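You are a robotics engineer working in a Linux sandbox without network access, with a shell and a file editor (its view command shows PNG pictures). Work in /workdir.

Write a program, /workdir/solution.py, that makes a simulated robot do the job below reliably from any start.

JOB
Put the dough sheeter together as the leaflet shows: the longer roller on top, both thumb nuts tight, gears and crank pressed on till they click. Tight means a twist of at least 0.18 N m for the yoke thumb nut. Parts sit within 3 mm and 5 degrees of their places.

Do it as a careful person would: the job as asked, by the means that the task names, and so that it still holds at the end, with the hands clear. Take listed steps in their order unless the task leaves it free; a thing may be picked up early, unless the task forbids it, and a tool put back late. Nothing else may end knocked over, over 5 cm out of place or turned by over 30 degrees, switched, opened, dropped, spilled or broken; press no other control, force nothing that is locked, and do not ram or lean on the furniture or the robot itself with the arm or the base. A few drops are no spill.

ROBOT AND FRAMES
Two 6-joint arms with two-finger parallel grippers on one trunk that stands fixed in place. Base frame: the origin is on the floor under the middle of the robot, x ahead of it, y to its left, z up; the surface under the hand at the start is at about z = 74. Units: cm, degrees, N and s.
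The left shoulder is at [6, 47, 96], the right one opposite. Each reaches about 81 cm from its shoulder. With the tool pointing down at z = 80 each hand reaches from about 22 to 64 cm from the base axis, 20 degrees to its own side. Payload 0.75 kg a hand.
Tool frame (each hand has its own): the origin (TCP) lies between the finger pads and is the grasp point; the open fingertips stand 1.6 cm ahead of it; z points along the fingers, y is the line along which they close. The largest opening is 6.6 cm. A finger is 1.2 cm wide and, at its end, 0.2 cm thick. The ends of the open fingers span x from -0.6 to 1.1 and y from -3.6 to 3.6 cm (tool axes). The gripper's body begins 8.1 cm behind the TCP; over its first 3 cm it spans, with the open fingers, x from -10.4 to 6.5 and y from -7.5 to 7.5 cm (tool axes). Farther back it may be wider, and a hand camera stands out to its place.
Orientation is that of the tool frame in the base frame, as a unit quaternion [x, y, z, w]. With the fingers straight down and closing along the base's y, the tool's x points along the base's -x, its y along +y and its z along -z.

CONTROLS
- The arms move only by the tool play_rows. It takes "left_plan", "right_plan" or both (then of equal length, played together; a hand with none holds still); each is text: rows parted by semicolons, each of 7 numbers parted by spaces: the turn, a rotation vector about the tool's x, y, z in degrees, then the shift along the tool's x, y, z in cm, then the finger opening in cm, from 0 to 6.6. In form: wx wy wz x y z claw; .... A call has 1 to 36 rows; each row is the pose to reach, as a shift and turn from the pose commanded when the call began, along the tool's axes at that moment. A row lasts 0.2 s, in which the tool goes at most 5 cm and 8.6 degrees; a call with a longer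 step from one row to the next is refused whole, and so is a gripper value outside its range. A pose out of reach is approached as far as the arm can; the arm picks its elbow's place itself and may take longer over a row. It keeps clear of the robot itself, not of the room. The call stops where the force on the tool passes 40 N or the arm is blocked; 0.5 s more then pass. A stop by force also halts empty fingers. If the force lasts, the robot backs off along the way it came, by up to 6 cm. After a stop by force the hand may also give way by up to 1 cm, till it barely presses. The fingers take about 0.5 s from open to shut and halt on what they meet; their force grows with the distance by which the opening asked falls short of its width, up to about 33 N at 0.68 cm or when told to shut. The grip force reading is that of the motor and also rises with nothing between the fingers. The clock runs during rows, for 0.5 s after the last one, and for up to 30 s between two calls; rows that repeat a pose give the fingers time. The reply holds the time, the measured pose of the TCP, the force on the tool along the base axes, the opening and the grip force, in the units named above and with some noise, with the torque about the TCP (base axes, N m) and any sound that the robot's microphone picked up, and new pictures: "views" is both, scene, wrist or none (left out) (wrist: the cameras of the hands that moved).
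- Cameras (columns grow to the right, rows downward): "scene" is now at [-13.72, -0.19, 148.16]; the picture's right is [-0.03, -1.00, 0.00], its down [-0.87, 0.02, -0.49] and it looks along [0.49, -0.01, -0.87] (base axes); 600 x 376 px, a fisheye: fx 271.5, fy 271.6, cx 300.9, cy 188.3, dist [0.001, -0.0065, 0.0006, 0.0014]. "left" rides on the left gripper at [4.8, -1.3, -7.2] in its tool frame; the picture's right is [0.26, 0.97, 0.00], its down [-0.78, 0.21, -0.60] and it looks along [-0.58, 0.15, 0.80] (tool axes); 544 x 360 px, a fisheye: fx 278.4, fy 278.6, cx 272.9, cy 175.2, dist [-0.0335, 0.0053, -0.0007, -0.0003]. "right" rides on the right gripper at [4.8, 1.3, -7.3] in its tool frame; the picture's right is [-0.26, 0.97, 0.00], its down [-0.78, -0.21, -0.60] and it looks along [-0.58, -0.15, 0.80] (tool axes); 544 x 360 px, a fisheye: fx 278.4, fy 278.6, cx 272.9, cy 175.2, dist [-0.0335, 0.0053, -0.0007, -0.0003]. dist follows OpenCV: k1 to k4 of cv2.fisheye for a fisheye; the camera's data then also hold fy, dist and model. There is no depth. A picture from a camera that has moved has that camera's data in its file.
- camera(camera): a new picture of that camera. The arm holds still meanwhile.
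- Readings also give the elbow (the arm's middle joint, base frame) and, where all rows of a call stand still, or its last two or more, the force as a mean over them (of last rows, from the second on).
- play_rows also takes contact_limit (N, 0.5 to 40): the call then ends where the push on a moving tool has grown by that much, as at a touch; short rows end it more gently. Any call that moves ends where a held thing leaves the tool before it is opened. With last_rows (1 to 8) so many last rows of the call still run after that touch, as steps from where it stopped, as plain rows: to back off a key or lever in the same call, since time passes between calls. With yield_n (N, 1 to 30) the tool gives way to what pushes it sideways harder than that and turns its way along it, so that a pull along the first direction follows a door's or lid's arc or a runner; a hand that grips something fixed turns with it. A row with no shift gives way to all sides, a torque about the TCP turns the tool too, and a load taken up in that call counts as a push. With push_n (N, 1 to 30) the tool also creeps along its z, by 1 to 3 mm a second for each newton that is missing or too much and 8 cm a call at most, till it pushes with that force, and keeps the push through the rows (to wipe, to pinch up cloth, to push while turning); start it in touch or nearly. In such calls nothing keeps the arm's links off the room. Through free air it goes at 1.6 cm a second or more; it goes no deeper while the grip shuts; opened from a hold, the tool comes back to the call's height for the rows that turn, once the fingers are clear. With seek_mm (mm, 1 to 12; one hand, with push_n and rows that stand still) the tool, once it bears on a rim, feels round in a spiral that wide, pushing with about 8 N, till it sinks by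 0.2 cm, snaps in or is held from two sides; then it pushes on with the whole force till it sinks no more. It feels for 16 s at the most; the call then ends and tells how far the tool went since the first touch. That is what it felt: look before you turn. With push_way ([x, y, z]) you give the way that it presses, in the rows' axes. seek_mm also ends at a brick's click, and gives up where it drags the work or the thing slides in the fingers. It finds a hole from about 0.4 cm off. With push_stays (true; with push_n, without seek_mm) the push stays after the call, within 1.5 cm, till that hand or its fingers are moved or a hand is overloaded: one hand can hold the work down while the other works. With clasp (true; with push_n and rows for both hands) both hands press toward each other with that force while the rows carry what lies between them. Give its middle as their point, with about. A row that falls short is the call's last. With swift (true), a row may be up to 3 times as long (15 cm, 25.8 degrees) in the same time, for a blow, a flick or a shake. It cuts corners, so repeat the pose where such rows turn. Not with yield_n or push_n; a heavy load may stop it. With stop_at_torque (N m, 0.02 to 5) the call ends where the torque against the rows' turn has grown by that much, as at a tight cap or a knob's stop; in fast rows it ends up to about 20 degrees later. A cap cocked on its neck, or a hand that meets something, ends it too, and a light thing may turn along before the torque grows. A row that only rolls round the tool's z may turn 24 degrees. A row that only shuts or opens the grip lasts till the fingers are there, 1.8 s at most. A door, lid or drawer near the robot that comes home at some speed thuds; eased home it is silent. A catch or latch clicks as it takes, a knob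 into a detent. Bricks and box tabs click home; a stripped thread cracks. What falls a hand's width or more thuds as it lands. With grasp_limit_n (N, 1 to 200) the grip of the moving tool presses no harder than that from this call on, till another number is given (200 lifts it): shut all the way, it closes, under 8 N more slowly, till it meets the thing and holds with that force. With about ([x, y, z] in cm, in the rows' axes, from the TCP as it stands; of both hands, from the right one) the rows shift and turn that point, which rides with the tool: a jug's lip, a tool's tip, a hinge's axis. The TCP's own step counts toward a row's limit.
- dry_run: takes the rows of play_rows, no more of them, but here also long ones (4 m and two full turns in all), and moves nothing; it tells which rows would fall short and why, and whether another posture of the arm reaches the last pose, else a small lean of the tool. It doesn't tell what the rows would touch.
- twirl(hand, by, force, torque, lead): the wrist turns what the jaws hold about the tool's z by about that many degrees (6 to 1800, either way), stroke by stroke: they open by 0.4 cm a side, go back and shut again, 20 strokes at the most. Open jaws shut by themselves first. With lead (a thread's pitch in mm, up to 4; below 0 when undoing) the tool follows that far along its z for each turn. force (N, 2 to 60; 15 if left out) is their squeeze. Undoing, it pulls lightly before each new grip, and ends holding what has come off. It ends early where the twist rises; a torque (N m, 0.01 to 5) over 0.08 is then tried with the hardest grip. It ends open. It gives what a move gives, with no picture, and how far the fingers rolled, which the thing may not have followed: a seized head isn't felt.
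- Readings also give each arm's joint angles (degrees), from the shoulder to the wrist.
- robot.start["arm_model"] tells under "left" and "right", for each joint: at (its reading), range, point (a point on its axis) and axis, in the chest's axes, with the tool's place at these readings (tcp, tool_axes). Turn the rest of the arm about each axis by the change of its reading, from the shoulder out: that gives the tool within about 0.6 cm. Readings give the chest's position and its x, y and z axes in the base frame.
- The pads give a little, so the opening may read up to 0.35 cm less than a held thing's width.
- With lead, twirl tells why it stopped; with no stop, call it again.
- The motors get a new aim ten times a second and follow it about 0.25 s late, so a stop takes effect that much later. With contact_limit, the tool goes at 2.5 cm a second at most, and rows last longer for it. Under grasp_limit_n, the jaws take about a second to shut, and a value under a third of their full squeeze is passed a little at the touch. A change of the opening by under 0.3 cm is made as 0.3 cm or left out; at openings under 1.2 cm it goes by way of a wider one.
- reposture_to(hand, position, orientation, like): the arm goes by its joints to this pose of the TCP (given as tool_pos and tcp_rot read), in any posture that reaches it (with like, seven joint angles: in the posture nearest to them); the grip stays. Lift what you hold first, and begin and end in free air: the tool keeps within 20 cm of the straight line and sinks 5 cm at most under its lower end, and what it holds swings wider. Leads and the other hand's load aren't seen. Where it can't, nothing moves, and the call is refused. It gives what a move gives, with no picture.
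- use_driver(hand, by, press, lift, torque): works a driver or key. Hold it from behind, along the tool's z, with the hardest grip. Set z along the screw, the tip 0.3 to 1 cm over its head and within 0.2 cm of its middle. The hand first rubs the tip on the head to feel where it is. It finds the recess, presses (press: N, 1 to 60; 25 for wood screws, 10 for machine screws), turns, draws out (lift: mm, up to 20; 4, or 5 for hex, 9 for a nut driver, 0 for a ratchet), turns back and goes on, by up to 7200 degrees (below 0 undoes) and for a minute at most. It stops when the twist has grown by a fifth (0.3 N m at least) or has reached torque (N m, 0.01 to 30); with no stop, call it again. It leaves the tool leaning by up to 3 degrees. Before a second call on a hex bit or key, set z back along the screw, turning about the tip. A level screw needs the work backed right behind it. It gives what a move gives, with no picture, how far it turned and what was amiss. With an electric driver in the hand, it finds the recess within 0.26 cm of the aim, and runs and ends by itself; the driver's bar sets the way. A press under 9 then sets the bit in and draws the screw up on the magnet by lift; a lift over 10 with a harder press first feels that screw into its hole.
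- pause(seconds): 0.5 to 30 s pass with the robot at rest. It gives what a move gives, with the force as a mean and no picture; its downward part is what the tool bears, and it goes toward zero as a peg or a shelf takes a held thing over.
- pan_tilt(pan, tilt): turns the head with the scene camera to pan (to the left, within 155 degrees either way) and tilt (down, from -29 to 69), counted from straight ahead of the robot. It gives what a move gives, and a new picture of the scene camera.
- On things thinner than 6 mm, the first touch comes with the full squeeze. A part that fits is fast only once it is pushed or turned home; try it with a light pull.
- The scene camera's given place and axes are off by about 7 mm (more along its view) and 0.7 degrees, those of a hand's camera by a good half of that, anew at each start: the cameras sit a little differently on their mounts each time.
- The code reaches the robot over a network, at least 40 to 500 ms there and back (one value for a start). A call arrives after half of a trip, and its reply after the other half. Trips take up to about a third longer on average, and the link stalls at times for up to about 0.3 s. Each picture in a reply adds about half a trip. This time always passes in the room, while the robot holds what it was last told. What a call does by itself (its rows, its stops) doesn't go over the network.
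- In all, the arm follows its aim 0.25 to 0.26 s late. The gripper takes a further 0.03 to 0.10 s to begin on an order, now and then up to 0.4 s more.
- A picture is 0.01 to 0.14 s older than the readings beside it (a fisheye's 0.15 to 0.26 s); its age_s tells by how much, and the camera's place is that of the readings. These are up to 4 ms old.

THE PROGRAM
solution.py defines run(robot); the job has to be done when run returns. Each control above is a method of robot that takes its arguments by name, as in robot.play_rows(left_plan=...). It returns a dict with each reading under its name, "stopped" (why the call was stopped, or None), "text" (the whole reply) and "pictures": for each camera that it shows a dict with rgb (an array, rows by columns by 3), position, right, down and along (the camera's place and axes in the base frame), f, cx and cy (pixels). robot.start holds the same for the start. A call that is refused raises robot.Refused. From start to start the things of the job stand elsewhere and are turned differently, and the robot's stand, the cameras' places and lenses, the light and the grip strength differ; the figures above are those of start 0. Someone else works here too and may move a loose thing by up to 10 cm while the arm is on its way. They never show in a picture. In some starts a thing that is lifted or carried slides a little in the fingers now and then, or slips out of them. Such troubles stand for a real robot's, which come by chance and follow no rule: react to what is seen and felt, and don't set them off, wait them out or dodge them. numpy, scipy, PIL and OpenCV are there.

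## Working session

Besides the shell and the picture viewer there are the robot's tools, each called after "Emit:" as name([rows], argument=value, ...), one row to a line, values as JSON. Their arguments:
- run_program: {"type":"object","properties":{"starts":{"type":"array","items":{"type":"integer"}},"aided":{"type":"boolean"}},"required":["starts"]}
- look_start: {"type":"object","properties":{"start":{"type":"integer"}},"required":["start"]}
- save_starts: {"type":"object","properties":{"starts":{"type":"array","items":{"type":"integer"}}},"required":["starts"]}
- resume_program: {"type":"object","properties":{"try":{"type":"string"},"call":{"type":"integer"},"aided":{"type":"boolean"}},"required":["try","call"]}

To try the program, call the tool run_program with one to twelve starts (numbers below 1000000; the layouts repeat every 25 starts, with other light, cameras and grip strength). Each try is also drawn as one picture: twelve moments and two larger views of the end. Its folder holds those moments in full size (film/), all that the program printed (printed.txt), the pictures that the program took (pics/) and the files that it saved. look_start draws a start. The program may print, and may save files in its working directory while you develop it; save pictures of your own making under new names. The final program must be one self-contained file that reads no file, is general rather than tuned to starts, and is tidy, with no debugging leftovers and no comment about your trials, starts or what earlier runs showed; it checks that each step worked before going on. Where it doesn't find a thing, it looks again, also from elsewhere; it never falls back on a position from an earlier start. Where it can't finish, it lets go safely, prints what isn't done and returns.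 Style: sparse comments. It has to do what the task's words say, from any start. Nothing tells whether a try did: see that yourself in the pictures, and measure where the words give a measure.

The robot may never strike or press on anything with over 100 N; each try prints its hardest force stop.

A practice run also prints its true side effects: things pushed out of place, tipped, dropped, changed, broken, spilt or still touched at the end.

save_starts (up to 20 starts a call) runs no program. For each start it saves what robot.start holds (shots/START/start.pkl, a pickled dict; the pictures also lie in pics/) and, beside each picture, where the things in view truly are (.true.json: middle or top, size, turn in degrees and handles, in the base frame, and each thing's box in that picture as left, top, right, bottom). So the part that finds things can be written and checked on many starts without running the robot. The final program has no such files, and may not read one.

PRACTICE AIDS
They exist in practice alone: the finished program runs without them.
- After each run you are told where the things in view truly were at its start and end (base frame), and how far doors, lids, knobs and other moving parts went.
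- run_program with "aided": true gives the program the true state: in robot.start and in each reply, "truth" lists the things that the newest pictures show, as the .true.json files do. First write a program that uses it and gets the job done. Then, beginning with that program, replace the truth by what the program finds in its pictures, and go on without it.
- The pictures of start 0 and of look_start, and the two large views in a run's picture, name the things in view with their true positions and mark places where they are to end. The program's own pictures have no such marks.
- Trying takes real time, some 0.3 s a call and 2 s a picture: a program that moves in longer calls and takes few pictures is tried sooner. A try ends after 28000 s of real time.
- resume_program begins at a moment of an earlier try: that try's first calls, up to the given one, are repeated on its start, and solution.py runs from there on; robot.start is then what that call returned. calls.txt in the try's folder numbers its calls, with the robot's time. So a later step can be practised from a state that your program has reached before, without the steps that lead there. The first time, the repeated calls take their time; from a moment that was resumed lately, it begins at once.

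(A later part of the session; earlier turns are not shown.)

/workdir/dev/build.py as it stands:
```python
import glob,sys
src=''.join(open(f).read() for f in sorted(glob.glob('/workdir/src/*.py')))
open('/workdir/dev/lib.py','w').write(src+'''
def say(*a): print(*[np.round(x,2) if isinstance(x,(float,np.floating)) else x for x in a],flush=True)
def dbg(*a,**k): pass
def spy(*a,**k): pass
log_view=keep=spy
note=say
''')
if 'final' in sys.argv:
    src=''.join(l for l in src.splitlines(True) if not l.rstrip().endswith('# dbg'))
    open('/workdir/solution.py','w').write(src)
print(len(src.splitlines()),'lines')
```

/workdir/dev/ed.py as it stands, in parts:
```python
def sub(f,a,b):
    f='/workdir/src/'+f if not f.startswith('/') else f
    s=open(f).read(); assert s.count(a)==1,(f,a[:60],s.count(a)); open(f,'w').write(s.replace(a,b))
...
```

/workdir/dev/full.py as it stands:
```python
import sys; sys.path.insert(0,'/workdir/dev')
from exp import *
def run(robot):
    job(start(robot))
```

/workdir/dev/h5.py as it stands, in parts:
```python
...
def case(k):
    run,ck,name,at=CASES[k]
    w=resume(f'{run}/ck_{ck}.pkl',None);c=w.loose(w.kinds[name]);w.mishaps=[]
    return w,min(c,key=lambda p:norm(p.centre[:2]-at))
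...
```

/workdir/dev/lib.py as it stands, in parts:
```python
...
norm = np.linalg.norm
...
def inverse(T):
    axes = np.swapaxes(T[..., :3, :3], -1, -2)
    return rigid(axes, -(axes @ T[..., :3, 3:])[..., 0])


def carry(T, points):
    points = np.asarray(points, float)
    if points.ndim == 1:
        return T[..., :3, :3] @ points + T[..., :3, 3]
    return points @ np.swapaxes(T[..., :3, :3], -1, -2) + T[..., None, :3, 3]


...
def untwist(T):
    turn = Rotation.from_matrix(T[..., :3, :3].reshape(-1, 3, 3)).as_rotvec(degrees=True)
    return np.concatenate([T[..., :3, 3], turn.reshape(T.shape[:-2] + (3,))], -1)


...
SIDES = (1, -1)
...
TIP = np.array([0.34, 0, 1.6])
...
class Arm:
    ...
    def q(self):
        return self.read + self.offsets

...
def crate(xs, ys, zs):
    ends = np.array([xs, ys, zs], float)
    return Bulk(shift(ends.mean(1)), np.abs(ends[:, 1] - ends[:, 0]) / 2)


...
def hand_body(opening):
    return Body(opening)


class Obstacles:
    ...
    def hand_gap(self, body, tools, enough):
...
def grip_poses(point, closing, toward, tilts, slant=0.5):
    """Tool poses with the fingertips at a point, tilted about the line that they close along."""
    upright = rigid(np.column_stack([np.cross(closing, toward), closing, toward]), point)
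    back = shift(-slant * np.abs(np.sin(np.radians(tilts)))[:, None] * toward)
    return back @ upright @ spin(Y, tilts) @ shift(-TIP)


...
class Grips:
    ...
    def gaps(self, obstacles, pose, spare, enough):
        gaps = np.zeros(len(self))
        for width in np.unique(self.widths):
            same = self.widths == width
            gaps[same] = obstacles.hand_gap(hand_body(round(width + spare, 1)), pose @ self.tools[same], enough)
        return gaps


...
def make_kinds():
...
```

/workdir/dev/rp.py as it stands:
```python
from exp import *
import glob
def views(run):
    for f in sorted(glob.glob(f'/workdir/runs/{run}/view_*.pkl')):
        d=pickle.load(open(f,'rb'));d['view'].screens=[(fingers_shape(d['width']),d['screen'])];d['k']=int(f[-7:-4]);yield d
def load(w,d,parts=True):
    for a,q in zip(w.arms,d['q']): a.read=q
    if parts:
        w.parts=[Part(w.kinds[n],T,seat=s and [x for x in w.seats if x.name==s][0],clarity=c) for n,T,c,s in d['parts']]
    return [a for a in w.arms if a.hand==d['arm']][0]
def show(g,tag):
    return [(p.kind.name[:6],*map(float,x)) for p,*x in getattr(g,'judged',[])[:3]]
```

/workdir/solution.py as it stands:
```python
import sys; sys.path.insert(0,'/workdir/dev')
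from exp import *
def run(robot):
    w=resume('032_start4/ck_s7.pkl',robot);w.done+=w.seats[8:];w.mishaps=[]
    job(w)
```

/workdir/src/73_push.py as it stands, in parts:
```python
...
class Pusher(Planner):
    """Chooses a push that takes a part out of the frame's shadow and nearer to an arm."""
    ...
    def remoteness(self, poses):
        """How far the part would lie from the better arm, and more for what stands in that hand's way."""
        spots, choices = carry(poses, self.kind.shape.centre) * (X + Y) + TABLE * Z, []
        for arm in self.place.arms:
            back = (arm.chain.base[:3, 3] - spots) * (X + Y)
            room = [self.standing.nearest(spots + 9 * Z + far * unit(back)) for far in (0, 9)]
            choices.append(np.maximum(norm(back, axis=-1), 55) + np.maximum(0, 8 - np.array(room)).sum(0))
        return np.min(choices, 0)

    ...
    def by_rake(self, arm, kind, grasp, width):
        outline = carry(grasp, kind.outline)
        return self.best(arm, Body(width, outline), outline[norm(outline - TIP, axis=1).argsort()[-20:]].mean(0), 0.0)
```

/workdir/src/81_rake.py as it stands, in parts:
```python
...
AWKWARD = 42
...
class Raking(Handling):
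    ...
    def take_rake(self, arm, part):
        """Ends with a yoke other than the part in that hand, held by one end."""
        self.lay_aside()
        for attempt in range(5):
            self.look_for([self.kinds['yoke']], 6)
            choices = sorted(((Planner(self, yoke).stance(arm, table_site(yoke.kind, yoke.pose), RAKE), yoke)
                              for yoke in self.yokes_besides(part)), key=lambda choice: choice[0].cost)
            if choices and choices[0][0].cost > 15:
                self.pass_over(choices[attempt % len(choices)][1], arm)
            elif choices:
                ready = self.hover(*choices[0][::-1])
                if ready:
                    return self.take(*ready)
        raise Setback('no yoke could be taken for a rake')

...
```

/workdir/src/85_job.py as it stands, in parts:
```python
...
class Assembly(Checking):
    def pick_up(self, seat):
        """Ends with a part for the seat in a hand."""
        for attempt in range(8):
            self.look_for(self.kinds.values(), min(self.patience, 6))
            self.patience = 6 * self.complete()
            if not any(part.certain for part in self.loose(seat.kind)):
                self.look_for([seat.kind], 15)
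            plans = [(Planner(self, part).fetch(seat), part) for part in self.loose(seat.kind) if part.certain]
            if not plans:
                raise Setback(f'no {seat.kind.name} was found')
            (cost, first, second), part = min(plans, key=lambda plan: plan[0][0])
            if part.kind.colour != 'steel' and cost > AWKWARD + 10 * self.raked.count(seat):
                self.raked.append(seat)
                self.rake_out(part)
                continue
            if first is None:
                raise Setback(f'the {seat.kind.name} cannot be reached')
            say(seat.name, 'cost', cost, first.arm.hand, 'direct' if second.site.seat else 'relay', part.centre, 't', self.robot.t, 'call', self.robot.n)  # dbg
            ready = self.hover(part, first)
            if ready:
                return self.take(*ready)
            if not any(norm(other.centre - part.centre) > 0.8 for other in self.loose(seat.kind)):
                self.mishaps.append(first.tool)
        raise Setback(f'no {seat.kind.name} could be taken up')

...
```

```bash
cd /workdir/dev; cat > h10.py <<'E'
from h5 import *
w,p=case(0);K=w.kinds['yoke']
tab=Obstacles([crate((-50,150),(-150,150),(-10,0))])
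for tilt in (-40,-44,-48,-52,37.5,30):
  for z in (0.3,0.4):
    g=grip_poses([0,-3,z],np.sign(tilt)*X,-Z,np.array([tilt]))
    print(tilt,z,[round(float(tab.hand_gap(hand_body(o),g,3)[0]),2) for o in (1.8,2.5,4.2)])
print(K.grips.gaps(tab,EYE,0.7,3).round(2))
E
python h10.py; grep -n "def fit_edges" -A42 ../src/30_sight.py; sed -n 95,200p ../src/65_spot.py
```

```text
-40 0.3 [0.26, 0.26, 0.26]
-40 0.4 [0.36, 0.36, 0.36]
-44 0.3 [0.26, 0.26, 0.26]
-44 0.4 [0.36, 0.36, 0.36]
-48 0.3 [0.26, 0.26, 0.26]
-48 0.4 [0.36, 0.36, 0.36]
-52 0.3 [0.26, 0.26, 0.26]
-52 0.4 [0.36, 0.36, 0.36]
37.5 0.3 [0.26, 0.26, 0.26]
37.5 0.4 [0.36, 0.36, 0.36]
30 0.3 [0.26, 0.26, 0.26]
30 0.4 [0.36, 0.36, 0.36]
[-0.6   0.18  0.18  0.18  0.18  0.19  0.19  0.19  0.19  0.19  0.19  0.19  0.18  0.18 -0.12 -2.06 -3.97 -0.6   0.18  0.18  0.18  0.18  0.19  0.19  0.19  0.19  0.19  0.19  0.19  0.18  0.18 -0.12 -2.06
 -3.97 -0.6   0.18  0.18  0.18  0.18  0.19  0.19  0.19  0.19  0.19  0.19  0.19  0.18  0.18 -0.12 -2.06 -3.97 -5.33 -5.33 -5.33 -5.33 -5.33 -5.33 -5.33 -5.33 -5.33 -5.33 -5.33 -5.33 -5.33 -5.33 -5.33
 -5.33 -5.33 -5.33]
125:def fit_edges(views, shape, T, spread, about=None, others=(), reaches=(5, 3, 2)):
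126-    """Moves the shape onto the pictures' edges; spread is its leeway along and round the axes of about."""
127-    about = T @ shift(shape.centre) if about is None else about
128-    local, spread = inverse(about) @ T, np.maximum(spread, 1e-3)
129-    moved = np.zeros(6)
130-    for reach in reaches:
131-        found = []
132-        for view in views:
133-            points, pixels, normals, rate, weights = view.edges(shape, about @ twist(moved) @ local, others)
134-            if len(points):
135-                rate = rate @ about[:3, :3]
136-                levers = carry(inverse(about), points) - moved[:3]
137-                found.append((np.c_[rate, np.radians(np.cross(levers, rate))], weights,
138-                              *view.edges_across(pixels, normals, reach + 1)))
139-        if not found:
140-            return Fit(T, np.zeros((6, 6)), 0, 0)
141-        A, weights, offsets, strengths = map(np.concatenate, zip(*found))
142-
143-        def pull(step, width):
144-            share = strengths * np.exp(-0.5 * ((offsets - (A @ step)[:, None]) / width) ** 2)
145-            total = share.sum(1)
146-            return (share * offsets).sum(1) / (total + 1e-9), weights * total / (total + 0.25)
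147-
148-        step = np.zeros(6)
149-        for width in np.geomspace(0.6 * reach, max(0.7, 0.25 * reach), 8):
150-            wanted, trust = pull(step, width)
151-            weighted = A.T * (0.3 * trust / width ** 2)
152-            information = weighted @ A
153-            step = np.linalg.solve(information + np.diag(spread ** -2), weighted @ wanted - moved / spread ** 2)
154-        moved = untwist(shift(moved[:3]) @ twist(step) @ twist(np.r_[0, 0, 0, moved[3:]]))
155-    support = pull(step, 1.0)[1].sum()
156-    return Fit(twist(untwist(about @ twist(moved) @ local)), information, support / (weights.sum() + 1), support)
157-
158-
159-def rank_moves(view, shape, T, moves, others=(), spread=5, keep=3):
160-    """The few of many small moves that lay the shape best on the picture's edges, all unlike."""
161-    points, _, normals, _, weights = view.edges(shape, T, others)
162-    some = np.flatnonzero(weights > 0.3)
163-    some = some[::max(1, len(some) // 200)]
164-    if not len(some):
165-        return [T]
166-    way = np.round(np.arctan2(normals[some, 1], normals[some, 0]) / np.pi * 12).astype(int) % 12
167-    scores = []
            every = np.vstack([pixels[k] for pixels in outlines])
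            corner, size = np.floor(every.min(0)), np.ptp(every, axis=0).astype(int) + 2
            window = cv2.warpAffine(evidence, np.c_[np.eye(2), reach - corner], size + 2 * reach, flags=cv2.INTER_NEAREST)
            template = paint(size, (pixels[k] - corner for pixels in outlines)).astype(np.float32)
            _, score, _, at = cv2.minMaxLoc(cv2.matchTemplate(window, template, cv2.TM_CCORR))
            scores.append(score)
            moved.append(shift(view.on_level(view.pixels(middle) + at - reach, middle[2]) - middle) @ T)
        return np.array(scores), np.array(moved)

    def guesses(self, kind, pixel, level):
        """Unlike poses of a kind that would explain the patch at a pixel."""
        found = []
        for rest in kind.rests:
            poses = YAWS @ rest
            middles = carry(poses, np.vstack(kind.painted).mean(0))
            poses = shift(self.view.on_level(pixel, level + middles[0, 2]) - middles) @ poses
            scores, poses = self.match(kind, self.match(kind, poses, 0.6 * kind.shape.radius)[1], 0.4)
            peaks = (scores >= np.roll(scores, 1)) & (scores >= np.roll(scores, -1))
            found += zip(scores[peaks], poses[peaks])
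        found.sort(key=lambda guess: -guess[0])
        unlike = []
        for score, T in found:
            if score > 0.7 * found[0][0] and len(unlike) < 8 and not any(kind.alike(T, other) for other in unlike):
                unlike.append(T)
        return unlike

    def refine(self, kind, T):
        about = shift(carry(T, kind.shape.centre))
        if kind.colour == 'steel':
            axes = about @ spin(Z, np.degrees(np.arctan2(T[1, 2], T[0, 2])))
            steps = lattice(np.arange(-3, 3.1, 0.25), np.arange(-2, 2.1, 0.2), [0], [0], [0], np.arange(-6, 6.1, 2))
            starts = rank_moves(self.view, kind.shape, T, axes @ twist(steps) @ inverse(axes), self.scenery, keep=2)
        else:
            starts = [T]
        return max((fit_edges([self.view], kind.shape, T, [0.3, 0.3, 0.04, 0.2, 0.2, 6], about, self.scenery, (5, 3, 2))
                    for T in starts), key=lambda fit: fit.quality)

    def best(self, candidates, favourite=None):
        """The part that colour and edges bear out best, of some pairs of kind and pose; None if none will do."""
        judged = []
        for kind, T in candidates + ([(favourite.kind, favourite.pose)] if favourite else []):
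            fit = self.refine(kind, T)
            part = Part(kind, fit.pose)
            judged.append((part, fit.quality, *self.agreement(part)))
        most = max([1] + [total for *_, total in judged])

        def merit(entry):
            part, quality, _, total = entry
            same = favourite is not None and favourite.matches(part)
            return quality + total / most + 0.06 * part.kind.upright(part.pose) + 0.08 * same

        judged.sort(key=merit, reverse=True)
        self.judged = [(e[0], round(merit(e), 2), round(e[1], 2), round(float(e[2]), 2), round(float(self.surround(e[0])), 2)) for e in judged[:4]]  # dbg
        for part, quality, agreement, _ in judged[:1]:
            part.clarity = self.clarity(part) * quality
            known = favourite is not None and favourite.matches(part)
            enough = 0.1 if quality > 0.64 else 0.3 if known or part.kind.shape.radius > 6 else 0.45
            if (quality > 0.5 - 0.08 * known and agreement > enough
                    and (known or (part.clarity > 2.2 and self.surround(part) > 0.55))):
                return part

    def find(self, pixel, kinds, favourite=None):
        if kinds[0].colour == 'steel':
            return self.roller(pixel, kinds, favourite)
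        return self.best([(kind, T) for kind in kinds for T in self.guesses(kind, pixel, TABLE)], favourite)

    def roller(self, pixel, kinds, favourite):
        """A roller at a patch of steel. Wood beside it puts it on its rest, and its shaft tells which it is."""
        found = self.best([] if favourite else [(kinds[0], T) for T in self.guesses(kinds[0], pixel, TABLE + 0.4)[:2]], favourite)
        if found is None:
            return None
        view, T = self.view, found.pose
        along, across = T[:3, 2], np.cross(Z, T[:3, 2])
        middle = T[:3, 3]
        beside = [view.pixels(middle + np.arange(-4, 4.1)[:, None] * along + side * across - 1.2 * Z) for side in (-2.8, 2.8)]
        raised = max(view.lookup(self.shares['wood'], pixels).mean() for pixels in beside) > 0.5
        T = (shift(view.on_level(view.pixels(middle), TABLE + 1.8 + 0.78 * raised))
             @ spin(Z, np.degrees(np.arctan2(along[1], along[0]))) @ spin(Y, 90))
        found.pose = self.refine(found.kind, T).pose
        ends = [self.shaft_end(found, side) for side in SIDES]
        self.ends = np.round(ends, 1)  # dbg
        told = [(kind, found.pose @ spin(Y, 180 * (ends[1] > ends[0]))) for kind in kinds
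                if abs(max(ends) - np.vstack(kind.shape.solids)[:, 2].max()) < 0.55 and min(ends) < JOURNAL + 0.9]
        if not told and not favourite:
            self.account_for(found)
            self.undecided.append(found)
            return None
        part = self.best(told or [(found.kind, found.pose)])
        if part:
            part.certain = favourite is not None and favourite.matches(part) and (favourite.certain or bool(told))
        return part

    def shaft_end(self, roller, side):
        """How far from a roller's middle its shaft ends on one side; 0 unless it stands out against the table."""
        view, T, steps = self.view, roller.pose, np.arange(JOURNAL, 13.5, 0.1)
        axis = T[:3, 3] + side * steps[:, None] * T[:3, 2]
        across = unit(np.cross(axis[0] - view.eye, T[:3, 2]))
        middle, beside = (view.pixels(axis[:, None] + offsets[:, None] * across)
                          for offsets in (np.arange(-0.36, 0.37, 0.06), np.array([-1.1, 1.1])))
        end = np.r_[0, np.cumsum(view.lookup(self.shares['steel'], middle).max(1)[:-1] - 0.5)].argmax()
        stretch = slice(min(end + 9, 36))
        open_table = self.top & ~self.silhouette(roller.kind.shape.solids[:1], T)
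        plain = (view.inside(middle[stretch]).all() and view.lookup(open_table, middle[stretch]).all()
                 and view.lookup(self.shares['steel'], beside[stretch]).mean() < 0.2)
        aslant = abs(1 / np.tan(np.radians(angle_between(axis[end] - view.eye, T[:3, 2]))))
        return (steps[end] - 0.45 * aslant) * (plain and aslant < 2 and norm(middle[-1, 6] - middle[0, 6]) > 16)
```

```bash
cd /workdir/dev; cat rp.py | head -50; cat > h11.py <<'E'
from rp import *
import glob
for k in (4,5,6,7):
    d=pickle.load(open(f'../runs/036_start4/view_{k:03d}.pkl','rb'))
    print(k,[(np.round(p[1][:3,3],2),round(untwist(p[1])[5])) for p in d['parts'] if p[0]=='yoke'],d['arm'],d['target'])
# heights of loose parts in checkpoints
K=make_kinds()
zs={}
for f in glob.glob('../runs/035_start*/view_*0.pkl'):
    d=pickle.load(open(f,'rb'))
    for i,(n,T,c,seat) in enumerate(d['parts']):
        if not seat and not (d['held'] and d['held'][0]==i) and 'roller' not in n: zs.setdefault(n,[]).append(carry(T,np.vstack(K[n].shape.solids))[:,2].min()-TABLE)
for n,z in zs.items(): print(n,np.percentile(z,[0,2,10,50,90,98,100]).round(2))
E
python h11.py
```

```text
from exp import *
import glob
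def views(run):
    for f in sorted(glob.glob(f'/workdir/runs/{run}/view_*.pkl')):
        d=pickle.load(open(f,'rb'));d['view'].screens=[(fingers_shape(d['width']),d['screen'])];d['k']=int(f[-7:-4]);yield d
def load(w,d,parts=True):
    for a,q in zip(w.arms,d['q']): a.read=q
    if parts:
        w.parts=[Part(w.kinds[n],T,seat=s and [x for x in w.seats if x.name==s][0],clarity=c) for n,T,c,s in d['parts']]
    return [a for a in w.arms if a.hand==d['arm']][0]
def show(g,tag):
    return [(p.kind.name[:6],*map(float,x)) for p,*x in getattr(g,'judged',[])[:3]]
4 [(array([ 47.07, -33.32,  74.  ]), 12), (array([36.23, -4.76, 73.97]), -111)] left 15
5 [(array([ 47.07, -33.32,  74.  ]), 12), (array([36.06, -4.73, 73.89]), -111)] left 15
6 [(array([ 47.07, -33.32,  74.  ]), 12), (array([36.15, -4.73, 73.84]), -111)] right 11
7 [(array([36.15, -4.73, 73.84]), -111), (array([ 47.12, -33.23,  73.99]), 12)] right None
white gear [-0.01 -0.01 -0.01  0.    0.    0.    0.03]
thumb nut [-0.01 -0.01 -0.   -0.   -0.    0.    0.  ]
crank [-0.02 -0.02 -0.01  0.    0.01  0.02  0.02]
red gear [-0.05 -0.04 -0.02 -0.01 -0.   -0.    0.  ]
yoke [-0.1  -0.03 -0.02 -0.01 -0.    0.    0.  ]
top bearing [-0.05 -0.03 -0.01 -0.    0.    0.01  0.01]
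bottom bearing [-0.01 -0.01 -0.01 -0.    0.    0.    0.  ]
middle bearing [-0.02 -0.01 -0.    0.    0.01  0.04  0.04]
```

```bash
cd /workdir/dev; cat ed.py; python - <<'E'
from ed import *
sub('65_spot.py',"[0.3, 0.3, 0.04, 0.2, 0.2, 6]","[0.3, 0.3, 0.01, 0.15, 0.15, 6]")
sub('85_job.py',"cost > AWKWARD + 10 * self.raked.count(seat):","min(cost, 80) > AWKWARD + 10 * self.raked.count(seat):")
sub('81_rake.py',"for attempt in range(5):","for attempt in range(8):")
sub('73_push.py',"""            choices.append(np.maximum(norm(back, axis=-1), 55) + np.maximum(0, 8 - np.array(room)).sum(0))""",
"""            choices.append(np.interp(norm(back, axis=-1), [55, 74, 94], [0, 19, 59]) + np.maximum(0, 8 - np.array(room)).sum(0))""")
E
python build.py
cat > h12.py <<'E'
from h5 import *
w,p=case(int(sys.argv[1]));K=w.kinds
if len(sys.argv)>2: w.parts=[q for q in w.parts if q.kind.name!='red gear']
tab=Obstacles([crate((-50,150),(-150,150),(-10,0))])
pl=Pusher(w,p);print('far',pl.remoteness(p.pose))
def tryit(name,kind,g,width):
    out=[]
    for arm in w.arms:
        u=pl.by_rake(arm,kind,inverse(g),width)
        out.append(f'{arm.hand} {u.gain:.1f}'+(f' -> {carry(u.pose,p.kind.shape.centre)[:2].round(1)} z {u.stops[1][:3,2].round(1)}' if u.stops else ''))
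    print(name,' | '.join(out),flush=True)
for y in (-3,-3.5):
  for tilt in (-52,-30,0,37.5):
    tryit(f'yoke {y} {tilt}',K['yoke'],grip_poses([0,y,0.3],(np.sign(tilt) or 1)*X,-Z,np.array([tilt]))[0],1.8)
C=K['crank']
for rest in C.rests[:2]:
  for s in SIDES:
    for tilt in (-50,-25,0,25,37):
      up=rest[2,:3].round()
      for nm,pt,closing,wd in (('hub/axis',np.array([0,0,0.7]),Z,1.4),('handle end',np.array([6,0,5.2]),X,1.9)):
        g=grip_poses(pt-0.2*up,s*closing,-up,np.array([tilt]),0)[0]
        if tab.hand_gap(hand_body(wd+.7),(rest@g)[None],1)[0]<.1: continue
        tipv=carry(inverse(g),C.outline)-TIP
        if tipv[:,2].max()<3: continue
        tryit(f'crank {nm} up{up[1]:.0f} s{s} {tilt} ext {tipv[norm(tipv,axis=1).argmax()].round(1)}',C,g,wd)
E
nohup python h12.py 0 > ../tmp/h12_a.txt 2>&1 &
nohup python h12.py 0 nogear > ../tmp/h12_b.txt 2>&1 &
sleep 500; cat ../tmp/h12_a.txt ../tmp/h12_b.txt
```

```text
def sub(f,a,b):
    f='/workdir/src/'+f if not f.startswith('/') else f
    s=open(f).read(); assert s.count(a)==1,(f,a[:60],s.count(a)); open(f,'w').write(s.replace(a,b))
def between(f,a,b,new):
    """replace from a (included) up to b (excluded; None = end of file)"""
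    f='/workdir/src/'+f
    s=open(f).read(); assert s.count(a)==1,(f,a,s.count(a)); i=s.index(a); j=len(s) if b is None else s.index(b,i+1); open(f,'w').write(s[:i]+new+s[j:])
2846 lines
far 31.248530589676292
yoke -3 -52 left 3.0 -> [67.5 -5.2] z [ 0.5 -0.7 -0.4] | right 0.0
yoke -3 -30 left 1.9 -> [64.8 -4.9] z [ 0.5 -0.8 -0.3] | right 0.0
yoke -3 0 left 0.0 | right 0.0
yoke -3 37.5 left 2.4 -> [65.3 -5.1] z [ 0.6 -0.7 -0.3] | right 0.0
yoke -3.5 -52 left 2.4 -> [64.9 -6. ] z [ 0.5 -0.8 -0.4] | right 0.0
yoke -3.5 -30 left 2.6 -> [66.  -5.3] z [ 0.6 -0.8 -0.2] | right 0.0
yoke -3.5 0 left 0.0 | right 0.0
yoke -3.5 37.5 left 2.7 -> [66.8 -4.9] z [ 0.6 -0.6 -0.6] | right 0.0
crank hub/axis up1 s1 25 ext [6.1 5.3 2.6] left 2.0 -> [64.7 -5. ] z [ 0.7 -0.7 -0.1] | right 0.0
crank hub/axis up1 s1 37 ext [5.5 5.3 3.8] left 3.0 -> [65.5 -6.1] z [ 0.5 -0.5 -0.7] | right 0.0
crank handle end up1 s1 37 ext [ 4.2 -7.   3.1] left 1.6 -> [66.3 -3.5] z [ 0.6 -0.6 -0.5] | right 0.0
crank hub/axis up1 s-1 -50 ext [-4.5 -5.3  4.9] left 3.0 -> [63.6 -6.9] z [ 0.4 -0.7 -0.6] | right 0.0
crank handle end up1 s-1 -50 ext [-3.4  7.   3.9] left 1.9 -> [65.1 -4.5] z [ 0.6 -0.8 -0.3] | right 1.7 -> [63.9 -0.1] z [ 0.5  0.7 -0.5]
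crank hub/axis up1 s-1 -25 ext [-6.1 -5.3  2.6] left 1.6 -> [64.6 -4.3] z [ 0.4 -0.9 -0.1] | right 0.0
crank hub/axis up-1 s1 -50 ext [-4.5  5.3  4.9] left 2.7 -> [65. -6.] z [ 0.5 -0.8 -0.4] | right 1.0 -> [64.  0.] z [ 0.5  0.7 -0.5]
crank handle end up-1 s1 -50 ext [-3.6 -7.   3.8] left 2.0 -> [61.  -4.6] z [ 0.6 -0.7 -0.4] | right 0.0
crank hub/axis up-1 s1 -25 ext [-6.1  5.3  2.6] left 0.7 -> [62.2 -3.7] z [ 0.5 -0.8 -0.3] | right 0.0
crank hub/axis up-1 s-1 25 ext [ 6.1 -5.3  2.6] left 1.8 -> [63.3 -5.4] z [ 0.6 -0.8 -0. ] | right 0.0
crank hub/axis up-1 s-1 37 ext [ 5.5 -5.3  3.8] left 2.1 -> [61.  -4.9] z [ 0.6 -0.8 -0.1] | right 0.0
crank handle end up-1 s-1 37 ext [4.4 7.  2.9] left 2.0 -> [64.7 -4.9] z [ 0.7 -0.7 -0.3] | right 0.0
far 31.248530589676292
yoke -3 -52 left 3.0 -> [67.5 -5.2] z [ 0.5 -0.7 -0.4] | right 0.0
yoke -3 -30 left 1.9 -> [64.8 -4.9] z [ 0.5 -0.8 -0.3] | right 0.0
yoke -3 0 left 0.0 | right 0.0
yoke -3 37.5 left 2.4 -> [65.3 -5.1] z [ 0.6 -0.7 -0.3] | right 0.0
yoke -3.5 -52 left 2.4 -> [64.9 -6. ] z [ 0.5 -0.8 -0.4] | right 0.0
yoke -3.5 -30 left 2.6 -> [66.  -5.3] z [ 0.6 -0.8 -0.2] | right 0.0
yoke -3.5 0 left 0.0 | right 0.0
yoke -3.5 37.5 left 2.7 -> [66.7 -4.8] z [ 0.5 -0.5 -0.7] | right 0.0
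crank hub/axis up1 s1 25 ext [6.1 5.3 2.6] left 1.9 -> [63.9 -5. ] z [ 0.5 -0.5 -0.7] | right 0.0
crank hub/axis up1 s1 37 ext [5.5 5.3 3.8] left 3.0 -> [65.5 -6.1] z [ 0.5 -0.5 -0.7] | right 0.0
crank handle end up1 s1 37 ext [ 4.2 -7.   3.1] left 1.6 -> [66.3 -3.5] z [ 0.6 -0.6 -0.5] | right 0.0
crank hub/axis up1 s-1 -50 ext [-4.5 -5.3  4.9] left 3.0 -> [63.6 -6.9] z [ 0.4 -0.7 -0.6] | right 0.0
crank handle end up1 s-1 -50 ext [-3.4  7.   3.9] left 1.9 -> [65.1 -4.5] z [ 0.6 -0.8 -0.3] | right 2.0 -> [63.5  0.4] z [ 0.5  0.7 -0.4]
crank hub/axis up1 s-1 -25 ext [-6.1 -5.3  2.6] left 1.6 -> [64.6 -4.3] z [ 0.4 -0.9 -0.1] | right 0.0
crank hub/axis up-1 s1 -50 ext [-4.5  5.3  4.9] left 2.7 -> [65. -6.] z [ 0.5 -0.8 -0.4] | right 0.0
crank handle end up-1 s1 -50 ext [-3.6 -7.   3.8] left 2.0 -> [61.  -4.6] z [ 0.6 -0.7 -0.4] | right 0.0
crank hub/axis up-1 s1 -25 ext [-6.1  5.3  2.6] left 0.7 -> [62.2 -3.7] z [ 0.5 -0.8 -0.3] | right 0.0
crank hub/axis up-1 s-1 25 ext [ 6.1 -5.3  2.6] left 1.8 -> [63.3 -5.4] z [ 0.6 -0.8 -0. ] | right 0.0
crank hub/axis up-1 s-1 37 ext [ 5.5 -5.3  3.8] left 1.9 -> [61.  -4.6] z [ 0.6 -0.8 -0.1] | right 0.0
crank handle end up-1 s-1 37 ext [4.4 7.  2.9] left 2.0 -> [64.7 -4.9] z [ 0.7 -0.7 -0.3] | right 0.0
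```

```bash
cd /workdir; cp dev/full.py solution.py; pkill -f h12.py; df -h /workdir | tail -1; du -sh runs
```

```text
/dev/vda        252G  6.2G   75G   8% /
4.6G	runs
```

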